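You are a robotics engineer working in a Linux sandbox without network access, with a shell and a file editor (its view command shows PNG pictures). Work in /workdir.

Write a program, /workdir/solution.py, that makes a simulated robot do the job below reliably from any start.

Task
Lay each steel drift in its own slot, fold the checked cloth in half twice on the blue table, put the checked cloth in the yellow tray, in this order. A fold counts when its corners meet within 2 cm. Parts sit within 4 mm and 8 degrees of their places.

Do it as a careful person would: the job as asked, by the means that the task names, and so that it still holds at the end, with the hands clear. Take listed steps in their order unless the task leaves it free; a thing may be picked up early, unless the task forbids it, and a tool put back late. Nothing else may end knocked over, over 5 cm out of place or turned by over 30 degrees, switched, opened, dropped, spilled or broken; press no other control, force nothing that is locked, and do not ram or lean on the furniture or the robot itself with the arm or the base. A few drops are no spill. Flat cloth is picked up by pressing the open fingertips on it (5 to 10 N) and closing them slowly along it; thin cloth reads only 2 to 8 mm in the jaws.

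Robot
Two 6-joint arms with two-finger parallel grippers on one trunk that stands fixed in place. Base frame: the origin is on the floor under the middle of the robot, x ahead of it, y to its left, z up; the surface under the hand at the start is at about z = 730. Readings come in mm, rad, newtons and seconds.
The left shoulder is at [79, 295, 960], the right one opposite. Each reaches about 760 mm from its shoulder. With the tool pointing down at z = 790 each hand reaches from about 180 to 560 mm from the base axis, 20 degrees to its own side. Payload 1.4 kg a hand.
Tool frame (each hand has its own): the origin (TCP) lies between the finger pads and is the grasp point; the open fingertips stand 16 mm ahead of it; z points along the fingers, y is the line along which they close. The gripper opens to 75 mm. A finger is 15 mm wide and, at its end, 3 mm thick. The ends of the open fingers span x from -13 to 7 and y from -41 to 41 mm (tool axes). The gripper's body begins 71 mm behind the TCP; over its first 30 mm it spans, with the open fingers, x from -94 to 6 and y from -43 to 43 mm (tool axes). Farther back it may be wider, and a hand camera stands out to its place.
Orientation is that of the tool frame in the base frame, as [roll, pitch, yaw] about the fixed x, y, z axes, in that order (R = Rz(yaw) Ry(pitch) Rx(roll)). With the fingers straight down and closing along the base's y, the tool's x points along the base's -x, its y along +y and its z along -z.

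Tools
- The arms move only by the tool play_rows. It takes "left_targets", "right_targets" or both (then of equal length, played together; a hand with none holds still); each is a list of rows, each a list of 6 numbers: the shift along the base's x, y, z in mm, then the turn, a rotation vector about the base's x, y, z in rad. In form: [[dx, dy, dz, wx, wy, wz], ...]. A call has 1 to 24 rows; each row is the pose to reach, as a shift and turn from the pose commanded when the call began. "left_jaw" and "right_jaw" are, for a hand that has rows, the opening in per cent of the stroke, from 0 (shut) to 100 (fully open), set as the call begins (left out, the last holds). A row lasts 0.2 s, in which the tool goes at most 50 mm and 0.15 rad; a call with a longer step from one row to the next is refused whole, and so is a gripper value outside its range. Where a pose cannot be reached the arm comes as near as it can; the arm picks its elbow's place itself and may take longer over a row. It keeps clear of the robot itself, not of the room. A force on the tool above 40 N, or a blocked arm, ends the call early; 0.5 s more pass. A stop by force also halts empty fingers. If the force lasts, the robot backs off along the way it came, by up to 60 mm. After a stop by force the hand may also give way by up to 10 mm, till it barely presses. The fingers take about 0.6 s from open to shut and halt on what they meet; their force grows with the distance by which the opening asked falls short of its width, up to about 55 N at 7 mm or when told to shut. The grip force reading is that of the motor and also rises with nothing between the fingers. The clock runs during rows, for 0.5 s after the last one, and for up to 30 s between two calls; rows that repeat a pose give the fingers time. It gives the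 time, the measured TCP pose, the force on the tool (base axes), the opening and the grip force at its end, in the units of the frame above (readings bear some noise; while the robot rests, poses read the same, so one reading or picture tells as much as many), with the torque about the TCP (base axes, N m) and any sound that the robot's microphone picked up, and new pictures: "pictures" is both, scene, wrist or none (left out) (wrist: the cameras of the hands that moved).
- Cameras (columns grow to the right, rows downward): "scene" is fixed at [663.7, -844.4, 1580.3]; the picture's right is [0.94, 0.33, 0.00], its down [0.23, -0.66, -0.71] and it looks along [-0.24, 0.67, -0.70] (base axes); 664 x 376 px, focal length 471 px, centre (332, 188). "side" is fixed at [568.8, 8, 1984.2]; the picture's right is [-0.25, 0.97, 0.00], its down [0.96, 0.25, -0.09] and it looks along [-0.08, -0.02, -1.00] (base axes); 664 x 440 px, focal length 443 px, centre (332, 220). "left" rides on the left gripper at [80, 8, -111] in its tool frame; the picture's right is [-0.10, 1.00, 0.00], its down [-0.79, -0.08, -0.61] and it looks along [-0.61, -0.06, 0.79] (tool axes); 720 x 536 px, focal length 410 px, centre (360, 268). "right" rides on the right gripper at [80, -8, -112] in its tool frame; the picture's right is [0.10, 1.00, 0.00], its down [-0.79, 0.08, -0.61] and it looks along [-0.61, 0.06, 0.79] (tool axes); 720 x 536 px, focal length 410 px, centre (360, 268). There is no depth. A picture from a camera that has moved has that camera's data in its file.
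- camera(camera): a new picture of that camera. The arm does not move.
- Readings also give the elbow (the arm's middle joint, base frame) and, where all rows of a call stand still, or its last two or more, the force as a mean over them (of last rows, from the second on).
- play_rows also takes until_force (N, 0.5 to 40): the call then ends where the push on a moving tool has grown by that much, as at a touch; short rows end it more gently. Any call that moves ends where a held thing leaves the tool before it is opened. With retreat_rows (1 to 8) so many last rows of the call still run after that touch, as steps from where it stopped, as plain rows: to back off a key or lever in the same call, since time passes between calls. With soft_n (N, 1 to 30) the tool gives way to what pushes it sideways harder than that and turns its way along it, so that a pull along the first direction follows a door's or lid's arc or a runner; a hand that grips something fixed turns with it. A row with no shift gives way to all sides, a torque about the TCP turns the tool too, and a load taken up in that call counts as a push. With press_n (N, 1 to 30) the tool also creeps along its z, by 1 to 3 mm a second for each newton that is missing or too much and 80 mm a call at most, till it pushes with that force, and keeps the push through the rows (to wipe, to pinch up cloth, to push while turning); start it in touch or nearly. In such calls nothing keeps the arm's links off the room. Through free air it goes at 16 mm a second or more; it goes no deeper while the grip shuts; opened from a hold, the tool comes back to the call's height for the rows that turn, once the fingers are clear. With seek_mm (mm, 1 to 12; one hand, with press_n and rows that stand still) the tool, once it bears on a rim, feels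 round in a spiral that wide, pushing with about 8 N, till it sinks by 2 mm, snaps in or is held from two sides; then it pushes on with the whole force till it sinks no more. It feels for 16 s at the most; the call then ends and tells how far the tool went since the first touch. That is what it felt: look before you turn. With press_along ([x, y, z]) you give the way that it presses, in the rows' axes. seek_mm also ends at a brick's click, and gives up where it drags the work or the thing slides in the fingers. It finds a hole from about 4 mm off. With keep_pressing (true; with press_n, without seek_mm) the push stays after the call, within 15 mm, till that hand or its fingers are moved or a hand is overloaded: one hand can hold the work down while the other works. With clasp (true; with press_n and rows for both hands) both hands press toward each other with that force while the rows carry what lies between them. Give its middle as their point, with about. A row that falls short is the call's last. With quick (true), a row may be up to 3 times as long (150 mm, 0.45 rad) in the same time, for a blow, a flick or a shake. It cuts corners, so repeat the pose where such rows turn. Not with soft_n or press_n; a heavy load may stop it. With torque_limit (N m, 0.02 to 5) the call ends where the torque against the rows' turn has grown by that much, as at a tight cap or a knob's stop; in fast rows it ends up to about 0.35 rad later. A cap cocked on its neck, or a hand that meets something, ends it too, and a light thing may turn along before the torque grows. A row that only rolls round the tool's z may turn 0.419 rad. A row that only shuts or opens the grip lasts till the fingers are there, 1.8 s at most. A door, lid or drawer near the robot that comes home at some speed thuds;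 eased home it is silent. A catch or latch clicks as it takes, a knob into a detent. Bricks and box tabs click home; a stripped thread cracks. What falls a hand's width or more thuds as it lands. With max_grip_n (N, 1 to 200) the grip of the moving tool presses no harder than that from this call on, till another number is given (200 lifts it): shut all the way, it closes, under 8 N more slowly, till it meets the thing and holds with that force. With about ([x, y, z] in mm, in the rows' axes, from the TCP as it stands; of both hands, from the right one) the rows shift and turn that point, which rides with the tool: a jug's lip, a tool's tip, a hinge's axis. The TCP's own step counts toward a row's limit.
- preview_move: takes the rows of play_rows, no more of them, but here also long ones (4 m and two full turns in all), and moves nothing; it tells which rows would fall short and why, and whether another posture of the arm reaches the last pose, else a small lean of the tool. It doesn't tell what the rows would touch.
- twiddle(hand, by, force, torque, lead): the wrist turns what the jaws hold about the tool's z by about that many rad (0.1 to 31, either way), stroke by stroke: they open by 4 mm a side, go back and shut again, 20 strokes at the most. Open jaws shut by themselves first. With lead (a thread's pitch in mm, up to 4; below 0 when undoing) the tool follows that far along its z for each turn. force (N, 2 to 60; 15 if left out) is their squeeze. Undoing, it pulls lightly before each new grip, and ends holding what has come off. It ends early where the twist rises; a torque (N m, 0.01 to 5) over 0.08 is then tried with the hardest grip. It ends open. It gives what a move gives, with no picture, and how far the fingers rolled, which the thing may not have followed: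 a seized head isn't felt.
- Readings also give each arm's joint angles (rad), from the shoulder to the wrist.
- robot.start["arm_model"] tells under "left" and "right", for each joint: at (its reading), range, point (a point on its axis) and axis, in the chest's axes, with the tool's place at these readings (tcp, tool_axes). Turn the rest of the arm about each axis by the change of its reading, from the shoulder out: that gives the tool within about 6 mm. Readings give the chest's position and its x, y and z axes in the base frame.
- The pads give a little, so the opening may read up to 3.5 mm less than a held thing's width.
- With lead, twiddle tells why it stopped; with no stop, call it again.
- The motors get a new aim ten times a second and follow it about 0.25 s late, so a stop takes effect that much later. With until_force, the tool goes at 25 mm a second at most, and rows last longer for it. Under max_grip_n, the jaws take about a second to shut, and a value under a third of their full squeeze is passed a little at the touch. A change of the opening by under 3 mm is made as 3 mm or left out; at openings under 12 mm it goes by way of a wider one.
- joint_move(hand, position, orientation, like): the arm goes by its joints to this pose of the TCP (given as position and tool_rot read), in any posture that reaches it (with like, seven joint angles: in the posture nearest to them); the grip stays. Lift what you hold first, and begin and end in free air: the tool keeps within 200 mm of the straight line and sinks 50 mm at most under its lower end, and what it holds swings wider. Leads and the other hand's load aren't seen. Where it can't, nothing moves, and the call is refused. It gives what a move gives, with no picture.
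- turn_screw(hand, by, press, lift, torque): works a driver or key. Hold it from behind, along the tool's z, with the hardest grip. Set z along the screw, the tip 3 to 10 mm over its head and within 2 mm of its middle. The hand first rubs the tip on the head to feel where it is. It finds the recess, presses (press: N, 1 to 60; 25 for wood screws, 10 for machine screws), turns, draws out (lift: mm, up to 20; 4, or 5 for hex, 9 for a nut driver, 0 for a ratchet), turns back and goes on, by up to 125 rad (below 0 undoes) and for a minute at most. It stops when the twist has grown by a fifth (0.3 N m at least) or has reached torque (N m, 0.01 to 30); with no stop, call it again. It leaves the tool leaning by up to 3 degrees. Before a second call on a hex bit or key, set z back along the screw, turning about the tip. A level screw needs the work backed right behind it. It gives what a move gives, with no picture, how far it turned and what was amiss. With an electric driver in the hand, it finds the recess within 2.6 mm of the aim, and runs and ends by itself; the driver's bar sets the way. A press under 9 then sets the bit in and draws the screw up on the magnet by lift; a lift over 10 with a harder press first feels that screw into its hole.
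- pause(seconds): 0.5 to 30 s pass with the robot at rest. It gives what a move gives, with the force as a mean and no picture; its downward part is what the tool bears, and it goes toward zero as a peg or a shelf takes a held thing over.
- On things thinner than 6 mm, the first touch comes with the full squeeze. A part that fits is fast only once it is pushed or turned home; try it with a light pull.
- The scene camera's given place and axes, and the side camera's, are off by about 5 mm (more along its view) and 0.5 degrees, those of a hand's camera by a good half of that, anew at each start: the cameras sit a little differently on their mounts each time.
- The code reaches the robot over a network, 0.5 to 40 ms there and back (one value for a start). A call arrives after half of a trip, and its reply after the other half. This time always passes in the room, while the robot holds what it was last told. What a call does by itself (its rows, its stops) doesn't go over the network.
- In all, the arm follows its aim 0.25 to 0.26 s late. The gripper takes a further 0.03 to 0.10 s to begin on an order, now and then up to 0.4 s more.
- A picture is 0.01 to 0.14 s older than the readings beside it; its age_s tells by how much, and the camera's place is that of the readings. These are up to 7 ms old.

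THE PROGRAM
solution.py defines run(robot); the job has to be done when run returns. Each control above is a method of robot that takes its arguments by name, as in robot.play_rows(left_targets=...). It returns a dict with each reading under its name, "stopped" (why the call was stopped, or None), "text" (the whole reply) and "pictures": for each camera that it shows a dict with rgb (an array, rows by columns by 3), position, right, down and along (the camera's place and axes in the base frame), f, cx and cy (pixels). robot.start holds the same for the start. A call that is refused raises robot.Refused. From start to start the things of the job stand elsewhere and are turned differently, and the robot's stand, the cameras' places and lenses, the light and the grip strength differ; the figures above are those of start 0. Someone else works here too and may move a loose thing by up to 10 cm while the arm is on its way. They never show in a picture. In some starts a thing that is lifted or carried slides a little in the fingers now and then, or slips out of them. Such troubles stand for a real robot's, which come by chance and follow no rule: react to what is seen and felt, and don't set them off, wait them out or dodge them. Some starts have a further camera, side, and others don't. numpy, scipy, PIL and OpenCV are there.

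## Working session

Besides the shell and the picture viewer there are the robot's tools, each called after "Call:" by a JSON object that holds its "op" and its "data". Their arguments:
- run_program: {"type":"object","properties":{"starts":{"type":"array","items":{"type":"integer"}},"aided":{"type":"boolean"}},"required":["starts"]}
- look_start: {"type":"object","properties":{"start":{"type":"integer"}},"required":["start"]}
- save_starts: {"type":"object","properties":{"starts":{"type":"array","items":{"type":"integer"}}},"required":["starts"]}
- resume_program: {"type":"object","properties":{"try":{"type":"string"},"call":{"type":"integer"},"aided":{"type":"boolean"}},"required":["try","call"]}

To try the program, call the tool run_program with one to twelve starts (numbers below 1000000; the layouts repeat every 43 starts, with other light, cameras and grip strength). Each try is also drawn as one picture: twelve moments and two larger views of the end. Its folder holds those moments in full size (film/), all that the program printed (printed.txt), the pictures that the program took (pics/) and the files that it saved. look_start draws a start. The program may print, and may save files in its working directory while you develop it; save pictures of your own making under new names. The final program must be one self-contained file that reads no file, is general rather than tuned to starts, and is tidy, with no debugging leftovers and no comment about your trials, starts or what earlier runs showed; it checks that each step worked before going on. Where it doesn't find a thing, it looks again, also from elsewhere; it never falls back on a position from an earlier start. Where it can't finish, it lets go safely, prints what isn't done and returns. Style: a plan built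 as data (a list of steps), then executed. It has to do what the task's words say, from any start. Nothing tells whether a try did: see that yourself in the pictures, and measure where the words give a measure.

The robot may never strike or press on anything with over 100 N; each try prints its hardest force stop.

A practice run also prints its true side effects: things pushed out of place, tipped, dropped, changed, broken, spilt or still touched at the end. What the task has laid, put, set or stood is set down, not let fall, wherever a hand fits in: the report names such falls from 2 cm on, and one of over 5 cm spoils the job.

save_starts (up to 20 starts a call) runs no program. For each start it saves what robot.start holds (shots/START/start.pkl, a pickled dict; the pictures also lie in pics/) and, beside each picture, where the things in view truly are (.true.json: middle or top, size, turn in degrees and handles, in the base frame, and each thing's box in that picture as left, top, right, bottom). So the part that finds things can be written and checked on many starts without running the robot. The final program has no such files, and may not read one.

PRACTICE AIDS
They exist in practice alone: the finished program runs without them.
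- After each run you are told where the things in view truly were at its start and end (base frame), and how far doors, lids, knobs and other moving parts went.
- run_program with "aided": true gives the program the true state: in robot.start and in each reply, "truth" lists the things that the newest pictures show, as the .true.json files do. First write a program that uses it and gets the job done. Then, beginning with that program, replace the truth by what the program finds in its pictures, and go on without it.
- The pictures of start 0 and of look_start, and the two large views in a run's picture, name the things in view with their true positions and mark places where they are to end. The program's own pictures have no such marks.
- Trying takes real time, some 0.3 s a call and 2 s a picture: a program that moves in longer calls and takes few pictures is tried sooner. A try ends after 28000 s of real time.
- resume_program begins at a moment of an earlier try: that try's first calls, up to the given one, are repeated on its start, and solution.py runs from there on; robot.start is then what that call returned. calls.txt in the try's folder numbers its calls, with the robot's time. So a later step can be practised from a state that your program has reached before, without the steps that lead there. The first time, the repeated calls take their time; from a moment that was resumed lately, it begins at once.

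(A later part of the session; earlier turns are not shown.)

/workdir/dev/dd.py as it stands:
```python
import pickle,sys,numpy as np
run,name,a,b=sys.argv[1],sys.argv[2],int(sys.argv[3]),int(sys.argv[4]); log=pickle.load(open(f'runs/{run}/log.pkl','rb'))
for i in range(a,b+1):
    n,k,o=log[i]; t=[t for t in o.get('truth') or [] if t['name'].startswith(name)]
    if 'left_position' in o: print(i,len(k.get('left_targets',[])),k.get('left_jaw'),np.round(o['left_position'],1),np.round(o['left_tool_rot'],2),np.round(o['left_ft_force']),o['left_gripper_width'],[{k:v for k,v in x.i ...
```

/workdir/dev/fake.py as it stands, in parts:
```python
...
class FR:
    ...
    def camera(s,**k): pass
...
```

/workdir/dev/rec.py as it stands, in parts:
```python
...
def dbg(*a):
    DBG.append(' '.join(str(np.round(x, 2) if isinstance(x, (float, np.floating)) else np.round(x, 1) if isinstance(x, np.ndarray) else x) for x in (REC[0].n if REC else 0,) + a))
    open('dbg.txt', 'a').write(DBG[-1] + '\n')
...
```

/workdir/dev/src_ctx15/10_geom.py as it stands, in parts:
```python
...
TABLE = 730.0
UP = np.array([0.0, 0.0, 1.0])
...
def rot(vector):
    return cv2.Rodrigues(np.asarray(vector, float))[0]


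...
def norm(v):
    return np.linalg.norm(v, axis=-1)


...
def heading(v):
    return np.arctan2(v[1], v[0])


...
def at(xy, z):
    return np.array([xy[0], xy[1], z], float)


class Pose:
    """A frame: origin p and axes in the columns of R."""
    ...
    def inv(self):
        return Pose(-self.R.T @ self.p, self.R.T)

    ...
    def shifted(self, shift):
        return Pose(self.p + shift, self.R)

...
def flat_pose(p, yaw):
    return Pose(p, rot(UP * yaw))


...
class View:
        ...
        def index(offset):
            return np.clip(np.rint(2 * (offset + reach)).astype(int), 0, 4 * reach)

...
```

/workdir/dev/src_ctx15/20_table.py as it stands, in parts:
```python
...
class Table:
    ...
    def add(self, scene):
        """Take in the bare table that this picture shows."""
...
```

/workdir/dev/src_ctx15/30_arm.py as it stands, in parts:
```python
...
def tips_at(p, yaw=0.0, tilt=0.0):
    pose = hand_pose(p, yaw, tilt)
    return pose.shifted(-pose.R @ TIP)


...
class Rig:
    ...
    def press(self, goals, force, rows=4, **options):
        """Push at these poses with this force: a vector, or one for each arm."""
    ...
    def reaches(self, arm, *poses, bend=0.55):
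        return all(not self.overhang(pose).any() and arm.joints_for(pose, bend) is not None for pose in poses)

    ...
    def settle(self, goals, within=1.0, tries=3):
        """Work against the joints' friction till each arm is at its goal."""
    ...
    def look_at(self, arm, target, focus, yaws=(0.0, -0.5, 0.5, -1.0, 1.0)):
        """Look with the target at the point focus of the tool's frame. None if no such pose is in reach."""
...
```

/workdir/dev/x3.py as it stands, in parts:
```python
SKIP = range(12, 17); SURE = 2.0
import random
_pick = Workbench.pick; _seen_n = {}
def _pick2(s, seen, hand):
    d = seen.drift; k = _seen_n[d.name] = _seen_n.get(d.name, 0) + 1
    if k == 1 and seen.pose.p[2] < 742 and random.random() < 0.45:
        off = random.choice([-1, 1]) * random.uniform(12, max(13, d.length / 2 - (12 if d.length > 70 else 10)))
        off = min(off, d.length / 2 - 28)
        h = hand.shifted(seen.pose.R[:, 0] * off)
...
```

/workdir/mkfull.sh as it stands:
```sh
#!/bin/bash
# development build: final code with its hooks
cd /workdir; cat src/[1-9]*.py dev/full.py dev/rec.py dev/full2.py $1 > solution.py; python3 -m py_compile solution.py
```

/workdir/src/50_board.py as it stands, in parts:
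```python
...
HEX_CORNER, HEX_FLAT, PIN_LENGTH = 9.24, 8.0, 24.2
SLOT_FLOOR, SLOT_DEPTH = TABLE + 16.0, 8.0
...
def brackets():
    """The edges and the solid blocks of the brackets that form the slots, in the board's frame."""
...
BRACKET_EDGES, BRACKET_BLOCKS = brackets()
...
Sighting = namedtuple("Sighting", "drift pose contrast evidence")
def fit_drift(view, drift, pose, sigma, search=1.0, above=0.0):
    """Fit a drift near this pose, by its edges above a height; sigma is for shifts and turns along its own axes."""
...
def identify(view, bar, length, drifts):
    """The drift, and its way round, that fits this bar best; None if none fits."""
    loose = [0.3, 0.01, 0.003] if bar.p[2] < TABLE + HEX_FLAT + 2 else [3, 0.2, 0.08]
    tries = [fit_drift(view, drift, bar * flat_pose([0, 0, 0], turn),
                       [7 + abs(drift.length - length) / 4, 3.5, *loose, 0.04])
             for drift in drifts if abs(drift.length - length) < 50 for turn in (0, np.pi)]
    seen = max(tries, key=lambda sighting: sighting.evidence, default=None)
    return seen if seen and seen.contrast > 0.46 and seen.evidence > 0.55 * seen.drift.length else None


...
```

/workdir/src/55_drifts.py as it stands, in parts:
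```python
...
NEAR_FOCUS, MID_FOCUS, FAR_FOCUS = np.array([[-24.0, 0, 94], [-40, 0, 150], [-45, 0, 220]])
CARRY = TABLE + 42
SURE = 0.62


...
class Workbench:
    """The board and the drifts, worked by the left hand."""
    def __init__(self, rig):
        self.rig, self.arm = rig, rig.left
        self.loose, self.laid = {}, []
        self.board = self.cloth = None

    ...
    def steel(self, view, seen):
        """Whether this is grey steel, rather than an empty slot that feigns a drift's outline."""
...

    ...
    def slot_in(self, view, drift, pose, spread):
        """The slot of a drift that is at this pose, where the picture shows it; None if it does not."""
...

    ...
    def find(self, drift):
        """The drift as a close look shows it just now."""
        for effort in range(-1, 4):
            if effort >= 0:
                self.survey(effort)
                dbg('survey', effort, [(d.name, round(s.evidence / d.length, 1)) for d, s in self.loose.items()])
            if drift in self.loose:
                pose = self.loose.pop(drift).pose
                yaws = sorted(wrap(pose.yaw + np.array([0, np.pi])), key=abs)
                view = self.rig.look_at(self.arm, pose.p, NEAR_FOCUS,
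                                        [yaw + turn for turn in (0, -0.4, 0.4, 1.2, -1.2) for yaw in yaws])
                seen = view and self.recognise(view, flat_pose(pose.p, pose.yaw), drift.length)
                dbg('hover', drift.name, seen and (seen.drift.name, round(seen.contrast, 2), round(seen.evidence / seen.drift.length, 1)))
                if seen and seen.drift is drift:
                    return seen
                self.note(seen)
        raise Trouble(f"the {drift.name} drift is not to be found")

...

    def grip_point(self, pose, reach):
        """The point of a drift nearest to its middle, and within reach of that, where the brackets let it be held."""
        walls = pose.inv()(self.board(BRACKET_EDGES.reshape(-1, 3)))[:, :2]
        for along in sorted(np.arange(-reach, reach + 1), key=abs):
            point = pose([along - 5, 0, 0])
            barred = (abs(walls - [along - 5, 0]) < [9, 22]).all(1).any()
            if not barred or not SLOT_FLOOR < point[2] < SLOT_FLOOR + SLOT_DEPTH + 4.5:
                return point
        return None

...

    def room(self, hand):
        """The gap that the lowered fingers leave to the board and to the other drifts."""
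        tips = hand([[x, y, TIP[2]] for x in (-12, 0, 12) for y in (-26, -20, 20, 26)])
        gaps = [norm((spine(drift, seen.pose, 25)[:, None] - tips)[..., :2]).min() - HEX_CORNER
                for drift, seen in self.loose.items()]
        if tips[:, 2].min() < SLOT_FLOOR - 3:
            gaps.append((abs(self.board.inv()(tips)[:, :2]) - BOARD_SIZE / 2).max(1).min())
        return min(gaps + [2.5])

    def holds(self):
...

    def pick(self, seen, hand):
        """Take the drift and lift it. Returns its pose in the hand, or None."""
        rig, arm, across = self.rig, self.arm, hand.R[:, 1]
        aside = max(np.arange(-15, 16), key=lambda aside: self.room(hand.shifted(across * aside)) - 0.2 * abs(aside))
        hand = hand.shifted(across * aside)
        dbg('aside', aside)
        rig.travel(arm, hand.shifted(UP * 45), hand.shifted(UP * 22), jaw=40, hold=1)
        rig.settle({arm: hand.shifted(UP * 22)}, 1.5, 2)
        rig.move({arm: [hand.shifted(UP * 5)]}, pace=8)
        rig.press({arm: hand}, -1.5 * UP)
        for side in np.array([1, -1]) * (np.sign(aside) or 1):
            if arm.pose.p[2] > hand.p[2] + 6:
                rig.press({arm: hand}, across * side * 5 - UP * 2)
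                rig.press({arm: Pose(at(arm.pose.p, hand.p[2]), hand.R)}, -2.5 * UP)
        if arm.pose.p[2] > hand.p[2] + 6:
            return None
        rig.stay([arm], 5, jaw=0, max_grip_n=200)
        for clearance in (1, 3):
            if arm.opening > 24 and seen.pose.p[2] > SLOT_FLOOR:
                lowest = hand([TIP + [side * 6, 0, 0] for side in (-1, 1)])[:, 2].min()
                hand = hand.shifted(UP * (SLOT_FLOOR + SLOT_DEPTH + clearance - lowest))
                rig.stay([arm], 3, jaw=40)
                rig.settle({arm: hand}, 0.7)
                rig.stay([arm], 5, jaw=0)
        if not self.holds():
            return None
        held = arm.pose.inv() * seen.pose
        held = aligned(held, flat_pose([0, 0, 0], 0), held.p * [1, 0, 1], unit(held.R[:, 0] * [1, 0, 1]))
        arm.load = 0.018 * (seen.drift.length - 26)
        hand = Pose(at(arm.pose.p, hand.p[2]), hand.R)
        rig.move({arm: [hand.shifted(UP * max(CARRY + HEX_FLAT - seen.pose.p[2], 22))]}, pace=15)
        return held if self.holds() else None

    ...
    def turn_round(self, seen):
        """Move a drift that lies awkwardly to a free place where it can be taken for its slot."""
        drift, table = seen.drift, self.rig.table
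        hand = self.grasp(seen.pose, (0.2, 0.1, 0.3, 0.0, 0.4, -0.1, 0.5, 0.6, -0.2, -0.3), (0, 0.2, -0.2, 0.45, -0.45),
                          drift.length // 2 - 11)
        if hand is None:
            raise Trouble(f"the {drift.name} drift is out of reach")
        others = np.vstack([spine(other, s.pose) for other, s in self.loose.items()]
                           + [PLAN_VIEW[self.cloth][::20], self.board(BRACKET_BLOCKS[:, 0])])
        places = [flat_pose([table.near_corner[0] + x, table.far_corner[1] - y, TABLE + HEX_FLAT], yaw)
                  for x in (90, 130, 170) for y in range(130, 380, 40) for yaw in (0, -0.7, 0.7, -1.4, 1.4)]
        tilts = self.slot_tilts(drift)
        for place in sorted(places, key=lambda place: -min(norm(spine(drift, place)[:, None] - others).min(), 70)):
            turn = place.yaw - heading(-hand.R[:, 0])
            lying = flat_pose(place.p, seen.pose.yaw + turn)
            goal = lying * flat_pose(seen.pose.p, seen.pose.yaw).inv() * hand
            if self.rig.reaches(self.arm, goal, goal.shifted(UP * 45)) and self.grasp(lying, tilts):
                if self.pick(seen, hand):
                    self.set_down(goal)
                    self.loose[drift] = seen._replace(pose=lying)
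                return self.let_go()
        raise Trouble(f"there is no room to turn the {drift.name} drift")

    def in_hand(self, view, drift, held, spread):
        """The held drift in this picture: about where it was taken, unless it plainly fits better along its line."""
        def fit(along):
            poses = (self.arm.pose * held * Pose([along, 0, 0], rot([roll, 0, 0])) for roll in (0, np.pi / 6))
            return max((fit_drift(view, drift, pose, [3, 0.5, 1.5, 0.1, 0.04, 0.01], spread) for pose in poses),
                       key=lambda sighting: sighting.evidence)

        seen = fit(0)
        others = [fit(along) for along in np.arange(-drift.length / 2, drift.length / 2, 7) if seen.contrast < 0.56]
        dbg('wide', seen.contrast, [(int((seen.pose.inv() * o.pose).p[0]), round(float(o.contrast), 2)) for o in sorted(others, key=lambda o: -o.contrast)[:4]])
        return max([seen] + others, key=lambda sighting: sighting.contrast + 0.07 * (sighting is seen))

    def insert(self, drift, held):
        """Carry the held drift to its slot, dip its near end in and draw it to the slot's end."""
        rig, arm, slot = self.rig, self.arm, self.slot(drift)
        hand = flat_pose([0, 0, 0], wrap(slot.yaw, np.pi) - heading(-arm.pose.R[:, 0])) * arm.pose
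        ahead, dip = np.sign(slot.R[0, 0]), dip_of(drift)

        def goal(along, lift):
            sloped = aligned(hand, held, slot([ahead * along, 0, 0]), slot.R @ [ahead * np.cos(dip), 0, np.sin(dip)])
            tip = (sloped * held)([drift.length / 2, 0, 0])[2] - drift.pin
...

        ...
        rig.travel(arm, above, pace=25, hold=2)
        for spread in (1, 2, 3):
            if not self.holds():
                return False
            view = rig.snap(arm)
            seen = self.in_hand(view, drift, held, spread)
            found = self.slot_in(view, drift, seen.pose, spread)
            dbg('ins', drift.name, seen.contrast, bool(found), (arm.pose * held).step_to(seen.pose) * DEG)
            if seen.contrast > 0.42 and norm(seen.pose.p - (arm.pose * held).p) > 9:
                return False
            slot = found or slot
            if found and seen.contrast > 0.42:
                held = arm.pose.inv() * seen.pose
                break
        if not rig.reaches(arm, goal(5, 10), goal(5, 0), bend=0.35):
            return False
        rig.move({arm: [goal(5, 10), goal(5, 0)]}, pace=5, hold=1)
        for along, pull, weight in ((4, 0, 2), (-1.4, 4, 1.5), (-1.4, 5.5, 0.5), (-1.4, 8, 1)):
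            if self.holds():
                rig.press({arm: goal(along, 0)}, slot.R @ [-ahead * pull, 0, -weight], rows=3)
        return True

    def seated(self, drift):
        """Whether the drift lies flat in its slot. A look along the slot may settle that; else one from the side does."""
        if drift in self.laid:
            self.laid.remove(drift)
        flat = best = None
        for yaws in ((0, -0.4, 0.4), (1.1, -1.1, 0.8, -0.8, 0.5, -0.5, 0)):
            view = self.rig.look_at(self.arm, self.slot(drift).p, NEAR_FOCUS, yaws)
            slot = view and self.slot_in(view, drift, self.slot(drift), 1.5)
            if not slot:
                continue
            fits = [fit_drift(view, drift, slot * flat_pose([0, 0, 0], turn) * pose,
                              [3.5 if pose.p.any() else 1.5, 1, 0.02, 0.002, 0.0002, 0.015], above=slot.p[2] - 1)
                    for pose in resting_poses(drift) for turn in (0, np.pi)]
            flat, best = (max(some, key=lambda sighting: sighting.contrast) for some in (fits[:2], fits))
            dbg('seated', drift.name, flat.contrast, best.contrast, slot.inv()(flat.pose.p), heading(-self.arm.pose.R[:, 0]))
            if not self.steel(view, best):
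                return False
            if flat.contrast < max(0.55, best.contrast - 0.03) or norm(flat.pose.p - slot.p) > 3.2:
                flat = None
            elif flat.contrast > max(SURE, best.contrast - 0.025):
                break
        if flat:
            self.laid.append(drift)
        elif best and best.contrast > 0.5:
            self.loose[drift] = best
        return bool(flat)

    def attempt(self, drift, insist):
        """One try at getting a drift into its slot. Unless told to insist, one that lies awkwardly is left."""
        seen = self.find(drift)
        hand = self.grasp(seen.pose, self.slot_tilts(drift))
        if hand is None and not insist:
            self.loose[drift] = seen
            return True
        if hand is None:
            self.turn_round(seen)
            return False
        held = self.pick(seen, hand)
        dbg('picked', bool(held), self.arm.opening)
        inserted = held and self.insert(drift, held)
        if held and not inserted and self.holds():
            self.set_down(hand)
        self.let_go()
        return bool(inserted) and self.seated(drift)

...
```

View /workdir/dev/m1.png

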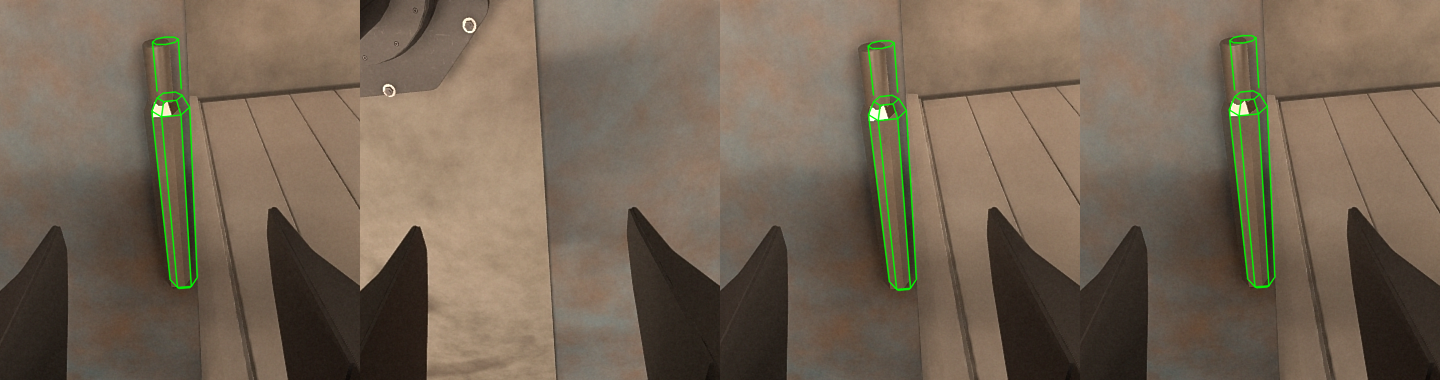

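```bash
cd /workdir; python3 - <<'E'
def rep(a,b,n=1):
    global s
    assert s.count(a)==n,(a,s.count(a)); s=s.replace(a,b)
p='src/50_board.py'; s=open(p).read()
rep('''    return seen if seen and seen.contrast > 0.46 and seen.evidence > 0.55 * seen.drift.length else None''',
'''    return seen if seen and seen.evidence / seen.drift.length > max(0.55, (0.55 - seen.contrast) / 0.15) else None''')
open(p,'w').write(s)
p='src/55_drifts.py'; s=open(p).read()
rep('\nSURE = 0.62','')
rep('self.loose, self.laid = {}, []','self.loose, self.laid, self.taken_afresh = {}, [], None')
rep('''                view = self.rig.look_at(self.arm, pose.p, NEAR_FOCUS,
                                        [yaw + turn for turn in (0, -0.4, 0.4, 1.2, -1.2) for yaw in yaws])
''','''                turns = [*np.roll([0, -0.4, 0.4], -max(effort, 0)), 1.2, -1.2]
                view = self.rig.look_at(self.arm, pose.p, NEAR_FOCUS, [yaw + turn for turn in turns for yaw in yaws])
''')
a=s.index('    def grip_point('); b=s.index('    def room(self, hand)')
s=s[:a]+'''    def grip_point(self, pose, places):
        """Where the fingertips go for a drift at this pose: beside one of these places along it, by choice the one
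        that balances it, and clear of the brackets. None if these bar them all."""
        if pose.p[2] < SLOT_FLOOR:
            point = pose([BALANCE, 0, 0])
            return at(point, max(point[2] - HEX_FLAT, TABLE))
        walls = pose.inv()(self.board(BRACKET_EDGES.reshape(-1, 3)))[:, :2]
        for along in sorted(places, key=lambda along: abs(along - BALANCE)):
            point, barred = pose([along, 0, 0]), (abs(walls - [along, 0]) < [14, 22]).all(1).any()
            height = max(point[2] - HEX_FLAT, SLOT_FLOOR + SLOT_DEPTH * barred) + 1.5
            if height < point[2] - 3:
                return at(point, height)
        return None

    def grasp(self, pose, tilts, skews=(0.0,), places=range(BALANCE - 1, 2)):
        """A hand pose that takes a drift lying at this pose, by choice with its butt toward the camera."""
        point = self.grip_point(pose, places)
        for skew, turn, tilt in itertools.product(skews, (0, np.pi), tilts if point is not None else ()):
            hand = tips_at(point + UP * 6 * abs(np.sin(tilt)), pose.yaw + skew + turn, tilt)
            if self.rig.reaches(self.arm, hand, hand.shifted(UP * 45)):
                return hand
        return None

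'''+s[b:]
rep('CARRY = TABLE + 42','CARRY, BALANCE = TABLE + 42, -5')
rep('''                          drift.length // 2 - 11)''','''                          range(7 - drift.length // 2, drift.length // 2 - 29))''')
rep('''        rig.press({arm: hand}, -1.5 * UP)
        for side in''','''        if seen.pose.p[2] < SLOT_FLOOR:
            rig.press({arm: hand}, -1.5 * UP)
        else:
            rig.settle({arm: hand}, 1.2)
        for side in''')
a=s.index('        for clearance in (1, 3):'); b=s.index('        if not self.holds():\n            return None')
s=s[:a]+s[b:]
a=s.index('    def in_hand('); b=s.index('    def insert(')
s=s[:a]+'''    def in_hand(self, view, drift, held, spread):
        """The held drift in this picture: about where it was taken, unless it plainly fits better along its line."""
        taken = self.arm.pose * held

        def fit(along):
            return max((fit_drift(view, drift, taken * Pose([along, 0, 0], rot([roll, 0, 0])),
                                  [3, 0.5, 1.5, 0.1, 0.04, 0.01], spread) for roll in (0, np.pi / 6)),
                       key=lambda seen: seen.evidence)

        fits = [fit(0)]
        if fits[0].contrast < 0.5 and drift is not self.taken_afresh:
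            fits += map(fit, np.arange(-drift.length / 2, drift.length / 2, 7))
            dbg('wide', fits[0].contrast, [(int(taken.inv()(o.pose.p)[0]), round(float(o.contrast), 2)) for o in sorted(fits, key=lambda o: -o.contrast)[:4]])
        return max(fits, key=lambda seen: seen.contrast - 0.15 * (norm(seen.pose.p - taken.p) > 10))

'''+s[b:]
rep('''            if seen.contrast > 0.42 and norm(seen.pose.p - (arm.pose * held).p) > 9:
                return False
''','''            if seen.contrast > 0.42 and norm(seen.pose.p - (arm.pose * held).p) > 10:
                self.taken_afresh = drift
                return False
''')
rep('''        if not rig.reaches(arm, goal(5, 10), goal(5, 0), bend=0.35):''','''        self.taken_afresh = None
        if not rig.reaches(arm, goal(5, 10), goal(5, 0), bend=0.35):''')
rep('''        for along, pull, weight in ((4, 0, 2), (-1.4, 4, 1.5), (-1.4, 5.5, 0.5), (-1.4, 8, 1)):
            if self.holds():
                rig.press({arm: goal(along, 0)}, slot.R @ [-ahead * pull, 0, -weight], rows=3)
''','''        for along, pull, weight in ((4, 0, 2), (-1.4, 4, 1.5), (-1.4, 5.5, 0.5), (-1.4, 8, 1), (-1.4, 11, 1)):
            dbg('pull', pull, ahead * slot.inv()((arm.pose * held).p)[0])
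            if self.holds() and (pull < 10 or ahead * slot.inv()((arm.pose * held).p)[0] > -1.4):
                rig.press({arm: goal(along, 0)}, slot.R @ [-ahead * pull, 0, -weight], rows=3)
''')
a=s.index('    def seated(self, drift):'); b=s.index('    def attempt(')
s=s[:a]+'''    def seated(self, drift):
        """Whether the drift lies flat in its slot: plainly so in a look along it, or else in one from the side."""
        if drift in self.laid:
            self.laid.remove(drift)
        best = None
        for yaws, least, lead in (((0, -0.4, 0.4), 0.62, 0.025), ((1.1, -1.1, 0.8, -0.8, 0.5, -0.5, 0), 0.5, 0.05)):
            view = self.rig.look_at(self.arm, self.slot(drift).p, NEAR_FOCUS, yaws)
            slot = view and self.slot_in(view, drift, self.slot(drift), 1.5)
            if not slot:
                continue
            fits = [fit_drift(view, drift, slot * flat_pose([0, 0, 0], turn) * pose,
                              [3.5 if pose.p.any() else 1.5, 1, 0.02, 0.002, 0.0002, 0.015], above=slot.p[2] - 1)
                    for pose in resting_poses(drift) for turn in (0, np.pi)]
            flat, likeliest = (max(some, key=lambda seen: seen.contrast) for some in (fits[:2], fits))
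            dbg('seated', drift.name, flat.contrast, likeliest.contrast, slot.inv()(flat.pose.p), heading(-self.arm.pose.R[:, 0]))
            if not best and not self.steel(view, likeliest):
                return False
            best = best or likeliest
            if flat.contrast > max(least, likeliest.contrast - lead) and norm(flat.pose.p - slot.p) < 3.2:
                self.laid.append(drift)
                return True
        if best and best.contrast > 0.5:
            self.loose[drift] = best
        return False

'''+s[b:]
open(p,'w').write(s)
E
cat >> dev/x3.py <<'E'
_seated = Workbench.seated; _once = set()
def _seated2(s, drift):
    ok = _seated(s, drift)
    if ok and drift not in _once and random.random() < 0.15:
        _once.add(drift); dbg('T unseat', drift.name); s.laid.remove(drift); s.loose[drift] = Sighting(drift, s.slot(drift), 0.7, 200); return False
    return ok
Workbench.seated = _seated2
E
./mkfull.sh dev/x3.py
```

```text
(no output)
```

Call:
{"op": "run_program", "data": {"starts": [230,219,247,223,231,251,254,249], "aided": true}}

```text
start 230: the program ran to its end; ended at 505 s after 283 calls; force stops 0; side effects: none; picture: runs/117_start230/film.png
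truly, at the start (base frame, mm): long drift middle [309.0, 207.0, 738.0], turned -90.0 degrees; medium drift middle [432.0, 151.0, 738.0], turned 84.0 degrees; short drift middle [485.0, 90.0, 738.0], turned -90.0 degrees; stubby drift middle [552.0, 370.0, 738.0], turned -169.0 degrees; tiny drift middle [386.0, 50.0, 738.0], turned -167.0 degrees; checked cloth middle [574.0, -138.0, 731.0], its own corners [[404.0, 4.0, 731.0], [435.0, -310.0, 731.0], [747.0, -280.0, 731.0], [718.0, 34.0, 731.0]], 100% lying open; blue table top [595.0, -65.0, 730.0], turned -90.0 degrees; yellow tray top [439.0, -448.0, 734.0], turned -93.0 degrees
truly, at the end (base frame, mm): long drift middle [629.0, 286.0, 754.0], turned -1.0 degrees; medium drift middle [629.0, 237.0, 754.0], turned 0.0 degrees; short drift middle [629.0, 191.0, 754.0], turned 0.0 degrees; stubby drift middle [552.0, 370.0, 738.0], turned -169.0 degrees; tiny drift middle [629.0, 94.0, 754.0], turned 180.0 degrees; checked cloth middle [574.0, -138.0, 731.0], its own corners [[404.0, 4.0, 731.0], [435.0, -310.0, 731.0], [747.0, -280.0, 731.0], [718.0, 34.0, 731.0]], 100% lying open; blue table top [595.0, -65.0, 730.0], turned -90.0 degrees; yellow tray top [439.0, -448.0, 734.0], turned -93.0 degrees; yellow tray middle [439.0, -448.0, 745.0], turned -93.0 degrees; door middle [-149.0, 472.0, 999.0], turned to 0.0 degrees (shut 0.0, open 100.0)
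truly, parts that move: door turns from 0 (shut) to 100 (open) degrees: 0 at the start, 0 to 0 on the way, 0 at the end
Could not see the stubby drift into its slot: the stubby drift is out of reach.
Not done: see the stubby drift into its slot; see the tiny drift into its slot; take the hands clear
72 unseat medium | 76 inject short -28  | 281 FAILED Trouble('the stubby drift is out of reach') Traceback (most recent call last):
  File "solution.py", line 1880, in run
    action(*arguments)
    ~~~~~~^^^^^^^^^^^^
  File "solution.py", line 2014, in g
    f(*a)
    ~^^^^
  File "solution.py", line 1301, in lay
    raise trouble
  File "

start 219: the program ran to its end; ended at 371 s after 210 calls; force stops 0; side effects: none; picture: runs/117_start219/film.png
truly, at the start (base frame, mm): long drift middle [403.0, 308.0, 738.0], turned -96.0 degrees; medium drift middle [344.0, 189.0, 738.0], turned 101.0 degrees; short drift middle [450.0, 251.0, 738.0], turned -94.0 degrees; stubby drift middle [485.0, 403.0, 738.0], turned 163.0 degrees; tiny drift middle [427.0, 147.0, 738.0], turned -100.0 degrees; checked cloth middle [515.0, -30.0, 731.0], its own corners [[333.0, 96.0, 731.0], [392.0, -214.0, 731.0], [700.0, -156.0, 731.0], [642.0, 155.0, 731.0]], 100% lying open; blue table top [595.0, 35.0, 730.0], turned -90.0 degrees; yellow tray top [561.0, -338.0, 734.0], turned -94.0 degrees; yellow tray middle [561.0, -338.0, 745.0], turned -94.0 degrees
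truly, at the end (base frame, mm): long drift middle [629.0, 386.0, 754.0], turned 0.0 degrees; medium drift middle [629.0, 339.0, 754.0], turned 180.0 degrees; short drift middle [629.0, 290.0, 754.0], turned -1.0 degrees; stubby drift middle [629.0, 241.0, 754.0], turned 180.0 degrees; tiny drift middle [628.0, 195.0, 754.0], turned 0.0 degrees; checked cloth middle [515.0, -30.0, 731.0], its own corners [[333.0, 96.0, 731.0], [392.0, -214.0, 731.0], [700.0, -156.0, 731.0], [642.0, 155.0, 731.0]], 100% lying open; blue table top [595.0, 35.0, 730.0], turned -90.0 degrees; yellow tray top [561.0, -338.0, 734.0], turned -94.0 degrees; yellow tray middle [561.0, -338.0, 745.0], turned -94.0 degrees
The drifts lie in their slots, and the folded cloth lies in the tray.
36 inject long -61  | 116 unseat short

start 247: the program ran to its end; ended at 381 s after 206 calls; force stops 0; side effects: none; picture: runs/117_start247/film.png
truly, at the start (base frame, mm): long drift middle [406.0, 164.0, 738.0], turned -97.0 degrees; medium drift middle [332.0, 238.0, 738.0], turned 65.0 degrees; short drift middle [466.0, 117.0, 738.0], turned 96.0 degrees; stubby drift middle [489.0, 288.0, 738.0], turned -65.0 degrees; tiny drift middle [514.0, 145.0, 738.0], turned -92.0 degrees; checked cloth middle [485.0, -137.0, 731.0], its own corners [[312.0, 2.0, 731.0], [349.0, -312.0, 731.0], [661.0, -276.0, 731.0], [626.0, 38.0, 731.0]], 100% lying open; blue table top [595.0, -65.0, 730.0], turned -90.0 degrees; yellow tray top [566.0, -421.0, 734.0], turned -89.0 degrees
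truly, at the end (base frame, mm): long drift middle [629.0, 285.0, 754.0], turned -1.0 degrees; medium drift middle [629.0, 239.0, 754.0], turned 0.0 degrees; short drift middle [629.0, 191.0, 754.0], turned 180.0 degrees; stubby drift middle [629.0, 141.0, 754.0], turned 0.0 degrees; tiny drift middle [629.0, 94.0, 754.0], turned 0.0 degrees; checked cloth middle [485.0, -137.0, 731.0], its own corners [[312.0, 2.0, 731.0], [349.0, -312.0, 731.0], [661.0, -276.0, 731.0], [626.0, 38.0, 731.0]], 100% lying open; blue table top [595.0, -65.0, 730.0], turned -90.0 degrees; yellow tray top [566.0, -421.0, 734.0], turned -89.0 degrees; door middle [-149.0, 472.0, 999.0], turned to 0.0 degrees (shut 0.0, open 100.0); yellow tray middle [566.0, -421.0, 745.0], turned -89.0 degrees
truly, parts that move: door turns from 0 (shut) to 100 (open) degrees: 0 at the start, 0 to 0 on the way, 0 at the end
The drifts lie in their slots, and the folded cloth lies in the tray.
74 inject medium -30  | 141 inject tiny 3

start 223: the program ran to its end; ended at 1219 s after 653 calls; force stops 1, the hardest at 40 N; side effects: none; picture: runs/117_start223/film.png
truly, at the start (base frame, mm): long drift middle [410.0, 238.0, 738.0], turned -99.0 degrees; medium drift middle [327.0, 251.0, 738.0], turned 115.0 degrees; short drift middle [457.0, 286.0, 738.0], turned -91.0 degrees; stubby drift middle [421.0, 416.0, 738.0], turned -23.0 degrees; tiny drift middle [497.0, 164.0, 738.0], turned -122.0 degrees; checked cloth middle [562.0, -28.0, 731.0], its own corners [[402.0, 125.0, 731.0], [412.0, -190.0, 731.0], [725.0, -181.0, 731.0], [717.0, 134.0, 731.0]], 100% lying open; blue table top [595.0, 35.0, 730.0], turned -90.0 degrees; yellow tray top [587.0, -342.0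, 734.0], turned -79.0 degrees
truly, at the end (base frame, mm): long drift middle [629.0, 384.0, 755.0], turned 0.0 degrees; medium drift middle [629.0, 338.0, 754.0], turned 179.0 degrees; short drift middle [631.0, 292.0, 755.0], turned 0.0 degrees; stubby drift middle [629.0, 243.0, 754.0], turned 0.0 degrees; tiny drift middle [629.0, 194.0, 754.0], turned 0.0 degrees; checked cloth middle [562.0, -28.0, 731.0], its own corners [[402.0, 125.0, 731.0], [412.0, -190.0, 731.0], [725.0, -181.0, 731.0], [717.0, 134.0, 731.0]], 100% lying open; blue table top [595.0, 35.0, 730.0], turned -90.0 degrees; yellow tray top [587.0, -342.0, 734.0], turned -79.0 degrees; yellow tray middle [587.0, -342.0, 745.0], turned -79.0 degrees
  67  4 (left hand): the held thing left the tool; the commanded po
  259  6 (left hand): the force on the tool passed its limit at 40 N
  284  5 (left hand): the held thing left the tool; the commanded po
Could not see the tiny drift into its slot: the tiny drift is not to be found.
Not done: see the tiny drift into its slot; take the hands clear
34 inject long 16 blind | 60 inject medium -33  | 231 unseat stubby | 320 unseat tiny | 649 FAILED Trouble('the tiny drift is not to be found') Traceback (most recent call last):
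  File "solution.py", line 1880, in run
    action(*arguments)
    ~~~~~~^^^^^^^^^^^^
  File "solution.py", line 2014, in g
    f(*a)
    ~^^^^
  File "solution.py", line 1301, in lay
    raise trouble
  File

start 231: the program ran to its end; ended at 357 s after 216 calls; force stops 0; side effects: none; picture: runs/117_start231/film.png
truly, at the start (base frame, mm): long drift middle [410.0, 280.0, 738.0], turned -90.0 degrees; medium drift middle [342.0, 244.0, 738.0], turned 125.0 degrees; short drift middle [388.0, 392.0, 738.0], turned -170.0 degrees; stubby drift middle [509.0, 379.0, 738.0], turned -103.0 degrees; tiny drift middle [445.0, 149.0, 738.0], turned -92.0 degrees; checked cloth middle [505.0, -25.0, 731.0], its own corners [[325.0, 105.0, 731.0], [378.0, -207.0, 731.0], [688.0, -155.0, 731.0], [636.0, 157.0, 731.0]], 100% lying open; blue table top [595.0, 35.0, 730.0], turned -90.0 degrees; yellow tray top [613.0, -318.0, 734.0], turned -90.0 degrees
truly, at the end (base frame, mm): long drift middle [629.0, 386.0, 754.0], turned 0.0 degrees; medium drift middle [629.0, 338.0, 754.0], turned 180.0 degrees; short drift middle [629.0, 290.0, 754.0], turned 180.0 degrees; stubby drift middle [629.0, 242.0, 754.0], turned 180.0 degrees; tiny drift middle [629.0, 195.0, 754.0], turned 0.0 degrees; checked cloth middle [505.0, -25.0, 731.0], its own corners [[325.0, 105.0, 731.0], [378.0, -207.0, 731.0], [688.0, -155.0, 731.0], [636.0, 157.0, 731.0]], 100% lying open; blue table top [595.0, 35.0, 730.0], turned -90.0 degrees; yellow tray top [613.0, -318.0, 734.0], turned -90.0 degrees
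The drifts lie in their slots, and the folded cloth lies in the tray.
36 inject long -35  | 169 unseat short | 192 unseat stubby

start 251: the program ran to its end; ended at 503 s after 285 calls; force stops 0; side effects: none; picture: runs/117_start251/film.png
truly, at the start (base frame, mm): long drift middle [339.0, 366.0, 738.0], turned 113.0 degrees; medium drift middle [412.0, 246.0, 738.0], turned 91.0 degrees; short drift middle [460.0, 277.0, 738.0], turned -95.0 degrees; stubby drift middle [474.0, 406.0, 738.0], turned 9.0 degrees; tiny drift middle [483.0, 153.0, 738.0], turned -107.0 degrees; checked cloth middle [517.0, -25.0, 731.0], its own corners [[348.0, 118.0, 731.0], [377.0, -197.0, 731.0], [690.0, -168.0, 731.0], [662.0, 146.0, 731.0]], 100% lying open; blue table top [595.0, 35.0, 730.0], turned -90.0 degrees; yellow tray top [511.0, -344.0, 734.0], turned -85.0 degrees
truly, at the end (base frame, mm): long drift middle [629.0, 385.0, 754.0], turned 0.0 degrees; medium drift middle [629.0, 338.0, 754.0], turned 0.0 degrees; short drift middle [629.0, 289.0, 754.0], turned 0.0 degrees; stubby drift middle [629.0, 241.0, 754.0], turned 0.0 degrees; tiny drift middle [629.0, 195.0, 754.0], turned 0.0 degrees; checked cloth middle [517.0, -25.0, 731.0], its own corners [[348.0, 118.0, 731.0], [377.0, -197.0, 731.0], [690.0, -168.0, 731.0], [662.0, 146.0, 731.0]], 100% lying open; blue table top [595.0, 35.0, 730.0], turned -90.0 degrees; yellow tray top [511.0, -344.0, 734.0], turned -85.0 degrees; yellow tray middle [511.0, -344.0, 745.0], turned -85.0 degrees
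The drifts lie in their slots, and the folded cloth lies in the tray.
36 inject long -46 blind | 101 inject stubby 14  | 259 unseat short

start 254: the program ran to its end; ended at 364 s after 216 calls; force stops 0; side effects: none; picture: runs/117_start254/film.png
truly, at the start (base frame, mm): long drift middle [409.0, 303.0, 738.0], turned -87.0 degrees; medium drift middle [454.0, 397.0, 738.0], turned -86.0 degrees; short drift middle [362.0, 357.0, 738.0], turned -83.0 degrees; stubby drift middle [501.0, 365.0, 738.0], turned -80.0 degrees; tiny drift middle [521.0, 165.0, 738.0], turned -79.0 degrees; checked cloth middle [580.0, -30.0, 731.0], its own corners [[409.0, 111.0, 731.0], [442.0, -203.0, 731.0], [755.0, -171.0, 731.0], [722.0, 143.0, 731.0]], 100% lying open; blue table top [595.0, 35.0, 730.0], turned -90.0 degrees; yellow tray top [592.0, -336.0, 734.0], turned -89.0 degrees
truly, at the end (base frame, mm): long drift middle [629.0, 385.0, 754.0], turned 0.0 degrees; medium drift middle [629.0, 337.0, 754.0], turned 180.0 degrees; short drift middle [629.0, 290.0, 754.0], turned 0.0 degrees; stubby drift middle [629.0, 242.0, 754.0], turned 0.0 degrees; tiny drift middle [629.0, 195.0, 754.0], turned 0.0 degrees; checked cloth middle [580.0, -30.0, 731.0], its own corners [[409.0, 111.0, 731.0], [442.0, -203.0, 731.0], [755.0, -171.0, 731.0], [722.0, 143.0, 731.0]], 100% lying open; blue table top [595.0, 35.0, 730.0], turned -90.0 degrees; yellow tray top [592.0, -336.0, 734.0], turned -89.0 degrees; yellow tray middle [592.0, -336.0, 745.0], turned -89.0 degrees
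  96  4 (left hand): the held thing left the tool; the commanded po
  116  4 (left hand): the held thing left the tool; the commanded po
The drifts lie in their slots, and the folded cloth lies in the tray.
36 inject long -44  | 142 inject tiny 3

start 249: the program ran to its end; ended at 1085 s after 613 calls; force stops 1, the hardest at 40 N; side effects: none; picture: runs/117_start249/film.png
truly, at the start (base frame, mm): long drift middle [310.0, 330.0, 738.0], turned -90.0 degrees; medium drift middle [240.0, 358.0, 738.0], turned 128.0 degrees; short drift middle [377.0, 260.0, 738.0], turned -87.0 degrees; stubby drift middle [377.0, 490.0, 738.0], turned 54.0 degrees; tiny drift middle [405.0, 380.0, 738.0], turned -31.0 degrees; checked cloth middle [426.0, 27.0, 731.0], its own corners [[253.0, 165.0, 731.0], [291.0, -148.0, 731.0], [602.0, -111.0, 731.0], [566.0, 202.0, 731.0]], 100% lying open; blue table top [495.0, 85.0, 730.0], turned -90.0 degrees; yellow tray top [400.0, -293.0, 734.0], turned -96.0 degrees; yellow tray middle [400.0, -293.0, 745.0], turned -96.0 degrees
truly, at the end (base frame, mm): long drift middle [531.0, 436.0, 754.0], turned 0.0 degrees; medium drift middle [529.0, 387.0, 754.0], turned -180.0 degrees; short drift middle [529.0, 339.0, 754.0], turned 0.0 degrees; stubby drift middle [529.0, 291.0, 754.0], turned -1.0 degrees; tiny drift middle [529.0, 243.0, 754.0], turned -1.0 degrees; checked cloth middle [426.0, 27.0, 731.0], its own corners [[253.0, 165.0, 731.0], [291.0, -148.0, 731.0], [602.0, -111.0, 731.0], [566.0, 202.0, 731.0]], 100% lying open; blue table top [495.0, 85.0, 730.0], turned -90.0 degrees; yellow tray top [400.0, -293.0, 734.0], turned -96.0 degrees; yellow tray middle [400.0, -293.0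, 745.0], turned -96.0 degrees
  596  4 (left hand): the force on the tool passed its limit at 40 N
Could not see the tiny drift into its slot: the tiny drift will not go into its slot.
Not done: see the tiny drift into its slot; take the hands clear
36 inject long -34  | 123 unseat stubby | 179 inject tiny -13  | 217 unseat tiny | 257 unseat short | 607 FAILED Trouble('the tiny drift will not go into its slot') Traceback (most recent call last):
  File "solution.py", line 1880, in run
    action(*arguments)
    ~~~~~~^^^^^^^^^^^^
  File "solution.py", line 2014, in g
    f(*a)
    ~^^^^
  File "solution.py", line 1301, in lay
    raise trouble
```

```bash
cd /workdir; grep -v "pull\|aside" runs/117_start249/dbg.txt | sed 's/np.float[0-9]*//g' | sed -n '/ unseat tiny/,$p' | cut -c1-150 | head -90; python3 dev/dd.py 117_start249 tiny 217 232 | cut -c1-230;  python3 dev/dd.py 117_start249 tiny 588 600 | cut -c1-230
```

```text
217 T unseat tiny
217 step 6 lay the tiny drift if it lies handy
219 seated long 0.69 0.69 [-1.4 -0.7 -0. ] 0.0
219 step 7 see the long drift into its slot
221 hover medium ('medium', (0.61), (1.5))
236 hover medium ('medium', (0.54), (0.9))
243 picked True 17.2
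245 ins medium 0.57 True [ 0.1  0.1 -1.4  0.7 -0.  -0. ]
255 seated medium 0.71 0.71 [-1.2 -0.9 -0. ] 0.01
255 step 8 see the medium drift into its slot
257 seated short 0.72 0.72 [-1.4  0.1  0. ] -0.0
257 T unseat short
259 hover short ('short', (0.7), (1.7))
265 picked False 0.0
276 survey 0 [('short', (1.7))]
278 hover short ('short', (0.73), (1.7))
284 picked False 0.0
295 survey 0 [('short', (1.6)), ('stubby', (0.7)), ('tiny', (0.7))]
297 hover short ('short', (0.72), (1.9))
304 picked True 16.8
306 ins short 0.69 True [ 3.8  0.1 -4.2  3.1  2.9 -0.1]
316 seated short 0.74 0.74 [-1.5 -0.9  0. ] 0.0
316 step 9 see the short drift into its slot
318 hover stubby None
326 survey 0 [('stubby', (1.5)), ('tiny', (0.9))]
328 hover stubby ('stubby', (0.7), (1.6))
335 picked False 0.0
346 survey 0 [('stubby', (1.6)), ('tiny', (1.0))]
348 hover stubby ('stubby', (0.72), (1.7))
355 picked False 0.0
366 survey 0 [('stubby', (1.6))]
368 hover stubby ('stubby', (0.69), (1.7))
376 picked False 27.7
387 survey 0 [('tiny', (1.0)), ('stubby', (1.6))]
389 hover stubby ('stubby', (0.7), (1.6))
395 picked False 0.0
406 survey 0 [('stubby', (1.6)), ('tiny', (1.0))]
408 hover stubby ('stubby', (0.73), (1.7))
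417 picked True 14.5
419 ins stubby 0.6 True [  7.1   0.6  -3.9 -16.   -1.9  -3.3]
429 seated stubby 0.72 0.72 [-1.2 -0.2  0. ] -0.0
429 step 10 see the stubby drift into its slot
431 hover tiny ('tiny', (0.57), (1.0))
440 picked False 39.9
451 survey 0 [('tiny', (0.8))]
453 hover tiny ('tiny', (0.59), (1.1))
462 picked False 39.9
473 survey 0 [('tiny', (1.2))]
475 hover tiny ('tiny', (0.61), (1.5))
484 picked False 39.9
495 survey 0 [('tiny', (1.1))]
497 hover tiny ('tiny', (0.65), (0.9))
505 picked False 0.0
516 survey 0 [('tiny', (0.9))]
518 hover tiny ('tiny', (0.62), (1.3))
527 picked False 39.6
538 survey 0 []
550 survey 1 [('tiny', (1.9))]
552 hover tiny ('tiny', (0.7), (2.0))
560 picked False 0.0
571 survey 0 [('tiny', (0.8))]
573 hover tiny ('tiny', (0.62), (1.2))
582 picked False 39.6
593 survey 0 [('tiny', (0.8))]
595 hover tiny ('tiny', (0.65), (1.0))
596 odd stopped in row 4 (left hand): the force on the tool passed its limit at 40 N (the readings are from after the 
604 picked False 39.6
607 T FAILED Trouble('the tiny drift will not go into its slot') Traceback (most recent call last):
  File "solution.py", line 1880, in run
    action(*arguments)
    ~~~~~~^^^^^^^^^^^^
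  File "solution.py", line 2014, in g
    f(*a)
    ~^^^^
  File "solution.py", line 1301, in lay
    raise trouble
<run_path>.Trouble: the tiny drift will not go into its slot

610 aim left [-2.9  0.1  0.  -0.3  0.9  0.1]
613 aim right [ 1.7 -0.3  0.3 -0.  -0.   0. ]
217 1 None [495.8 240.8 844.2] [-3.13  0.14 -3.12] [-2.  1. -0.] 74.6 [{'centre': [529.0, 244.0, 754.0], 'yaw': 0.0, 'tilt': 60, 'foot_top_z': [742.0, 765.0]}] 
218 8 100.0 [495.6 440.8 846.2] [ 3.13  0.14 -3.11] [-3.  0. -0.] 74.6 [{'centre': [529.0, 244.0, 754.0], 'yaw': 0.0, 'tilt': 60, 'foot_top_z': [742.0, 765.0]}] 
219 1 None [495.6 441.  846.2] [ 3.13  0.14 -3.11] [-2.  0.  0.] 74.6 [{'centre': [529.0, 244.0, 754.0], 'yaw': 0.0, 'tilt': 60, 'foot_top_z': [742.0, 765.0]}] 
220 10 100.0 [223.8 381.2 835. ] [3.1  0.01 2.26] [1. 1. 1.] 74.6 [{'centre': [529.0, 244.0, 754.0], 'yaw': 0.0, 'tilt': 60, 'foot_top_z': [742.0, 765.0]}] 
221 1 None [223.6 381.1 834.9] [3.1  0.01 2.26] [1. 1. 0.] 74.6 [{'centre': [529.0, 244.0, 754.0], 'yaw': 0.0, 'tilt': 60, 'foot_top_z': [742.0, 765.0]}] 
222 4 53.333333333333336 [240.5 356.1 767.8] [3.11 0.02 2.27] [-0.  0.  1.] 39.6 [{'centre': [529.0, 244.0, 754.0], 'yaw': 0.0, 'tilt': 60, 'foot_top_z': [742.0, 765.0]}] 
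223 2 None [240.5 356.2 766.5] [3.11 0.02 2.26] [-0.  1.  0.] 39.6 [{'centre': [529.0, 244.0, 754.0], 'yaw': 0.0, 'tilt': 60, 'foot_top_z': [742.0, 765.0]}] 
224 2 None [244.2 357.2 768.9] [3.1  0.02 2.26] [ 1.  0. -2.] 39.6 [{'centre': [529.0, 244.0, 754.0], 'yaw': 0.0, 'tilt': 60, 'foot_top_z': [742.0, 765.0]}] 
225 4 None [240.4 356.5 750.2] [3.11 0.02 2.27] [ 0. -0.  2.] 39.6 [{'centre': [529.0, 244.0, 754.0], 'yaw': 0.0, 'tilt': 60, 'foot_top_z': [742.0, 765.0]}] 
226 5 None [241.8 355.9 746.5] [3.11 0.02 2.27] [0. 0. 3.] 39.6 [{'centre': [529.0, 244.0, 754.0], 'yaw': 0.0, 'tilt': 60, 'foot_top_z': [742.0, 765.0]}] 
227 5 0.0 [241.8 356.4 746.4] [3.11 0.02 2.27] [-0. -0.  2.] 17.2 [{'centre': [529.0, 244.0, 754.0], 'yaw': 0.0, 'tilt': 60, 'foot_top_z': [742.0, 765.0]}] 
228 4 None [242.1 356.1 789.6] [3.1  0.02 2.26] [-0.  0. -3.] 17.2 [{'centre': [529.0, 244.0, 754.0], 'yaw': 0.0, 'tilt': 60, 'foot_top_z': [742.0, 765.0]}] 
229 9 None [305.6 472.8 787.7] [ 3.11  0.04 -3.12] [-2. -2. -2.] 17.2 [{'centre': [529.0, 244.0, 754.0], 'yaw': 0.0, 'tilt': 60, 'foot_top_z': [742.0, 765.0]}] 
230 6 None [306.4 471.3 751.3] [ 3.11  0.04 -3.11] [-0.  0. -1.] 17.2 [{'centre': [529.0, 244.0, 754.0], 'yaw': 0.0, 'tilt': 60, 'foot_top_z': [742.0, 765.0]}] 
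231 5 None [305.6 471.4 746.7] [ 3.11  0.04 -3.11] [-1.  0.  1.] 17.2 [{'centre': [529.0, 244.0, 754.0], 'yaw': 0.0, 'tilt': 60, 'foot_top_z': [742.0, 765.0]}] 
232 2 None [305.7 471.5 746.9] [ 3.11  0.04 -3.11] [-0. -0. -0.] 17.2 [{'centre': [529.0, 244.0, 754.0], 'yaw': 0.0, 'tilt': 60, 'foot_top_z': [742.0, 765.0]}] 
588 6 100.0 [204.4 443.2 947.6] [ 3.11  0.14 -3.12] [2. 0. 1.] 74.6 [{'centre': [529.0, 243.0, 754.0], 'yaw': -1.0, 'tilt': 60, 'foot_top_z': [742.0, 765.0]}] 
589 1 None [204.3 443.3 947.6] [ 3.11  0.13 -3.12] [ 0. -0. -0.] 74.6 [{'centre': [529.0, 243.0, 754.0], 'yaw': -1.0, 'tilt': 60, 'foot_top_z': [742.0, 765.0]}] 
590 6 100.0 [208.7 272.  947.4] [-3.12  0.15 -3.11] [0. 1. 0.] 74.6 [{'centre': [529.0, 243.0, 754.0], 'yaw': -1.0, 'tilt': 60, 'foot_top_z': [742.0, 765.0]}] 
591 1 None [208.6 271.6 947.4] [-3.12  0.15 -3.11] [-1.  1.  1.] 74.6 [{'centre': [529.0, 243.0, 754.0], 'yaw': -1.0, 'tilt': 60, 'foot_top_z': [742.0, 765.0]}] 
592 6 100.0 [346.  263.7 944.6] [-3.13  0.14 -3.11] [-2. -0.  0.] 74.6 [{'centre': [529.0, 243.0, 754.0], 'yaw': -1.0, 'tilt': 60, 'foot_top_z': [742.0, 765.0]}] 
593 1 None [346.2 263.7 944.8] [-3.13  0.14 -3.11] [-1. -1. -1.] 74.6 [{'centre': [529.0, 243.0, 754.0], 'yaw': -1.0, 'tilt': 60, 'foot_top_z': [742.0, 765.0]}] 
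594 10 100.0 [542.2 455.9 829.3] [3.12 0.24 3.12] [-5. -1. -0.] 74.6 [{'centre': [529.0, 243.0, 754.0], 'yaw': -1.0, 'tilt': 60, 'foot_top_z': [742.0, 765.0]}] 
595 1 None [542.1 456.  829.4] [3.12 0.24 3.12] [-3. -1. -1.] 74.6 [{'centre': [529.0, 243.0, 754.0], 'yaw': -1.0, 'tilt': 60, 'foot_top_z': [742.0, 765.0]}] 
596 4 53.333333333333336 [580.7 467.6 782.7] [ 3.13  0.3  -3.12] [4. 2. 3.] 39.6 [{'centre': [529.0, 243.0, 754.0], 'yaw': -1.0, 'tilt': 60, 'foot_top_z': [742.0, 765.0]}] stopped in row 4 (left hand): the force on the too
597 2 None [580.6 466.6 781.2] [ 3.13  0.3  -3.12] [-3. -0.  3.] 39.6 [{'centre': [529.0, 243.0, 754.0], 'yaw': -1.0, 'tilt': 60, 'foot_top_z': [742.0, 765.0]}] 
598 2 None [581.  466.7 780.5] [ 3.13  0.3  -3.12] [-3. -2.  5.] 39.6 [{'centre': [529.0, 243.0, 754.0], 'yaw': -1.0, 'tilt': 60, 'foot_top_z': [742.0, 765.0]}] 
599 4 None [581.  467.2 778.4] [ 3.13  0.3  -3.12] [-0.  1. 16.] 39.6 [{'centre': [529.0, 243.0, 754.0], 'yaw': -1.0, 'tilt': 60, 'foot_top_z': [742.0, 765.0]}] 
600 5 None [580.7 467.3 778.8] [ 3.14  0.3  -3.12] [-2.  0. 12.] 39.6 [{'centre': [529.0, 243.0, 754.0], 'yaw': -1.0, 'tilt': 60, 'foot_top_z': [742.0, 765.0]}] 
```

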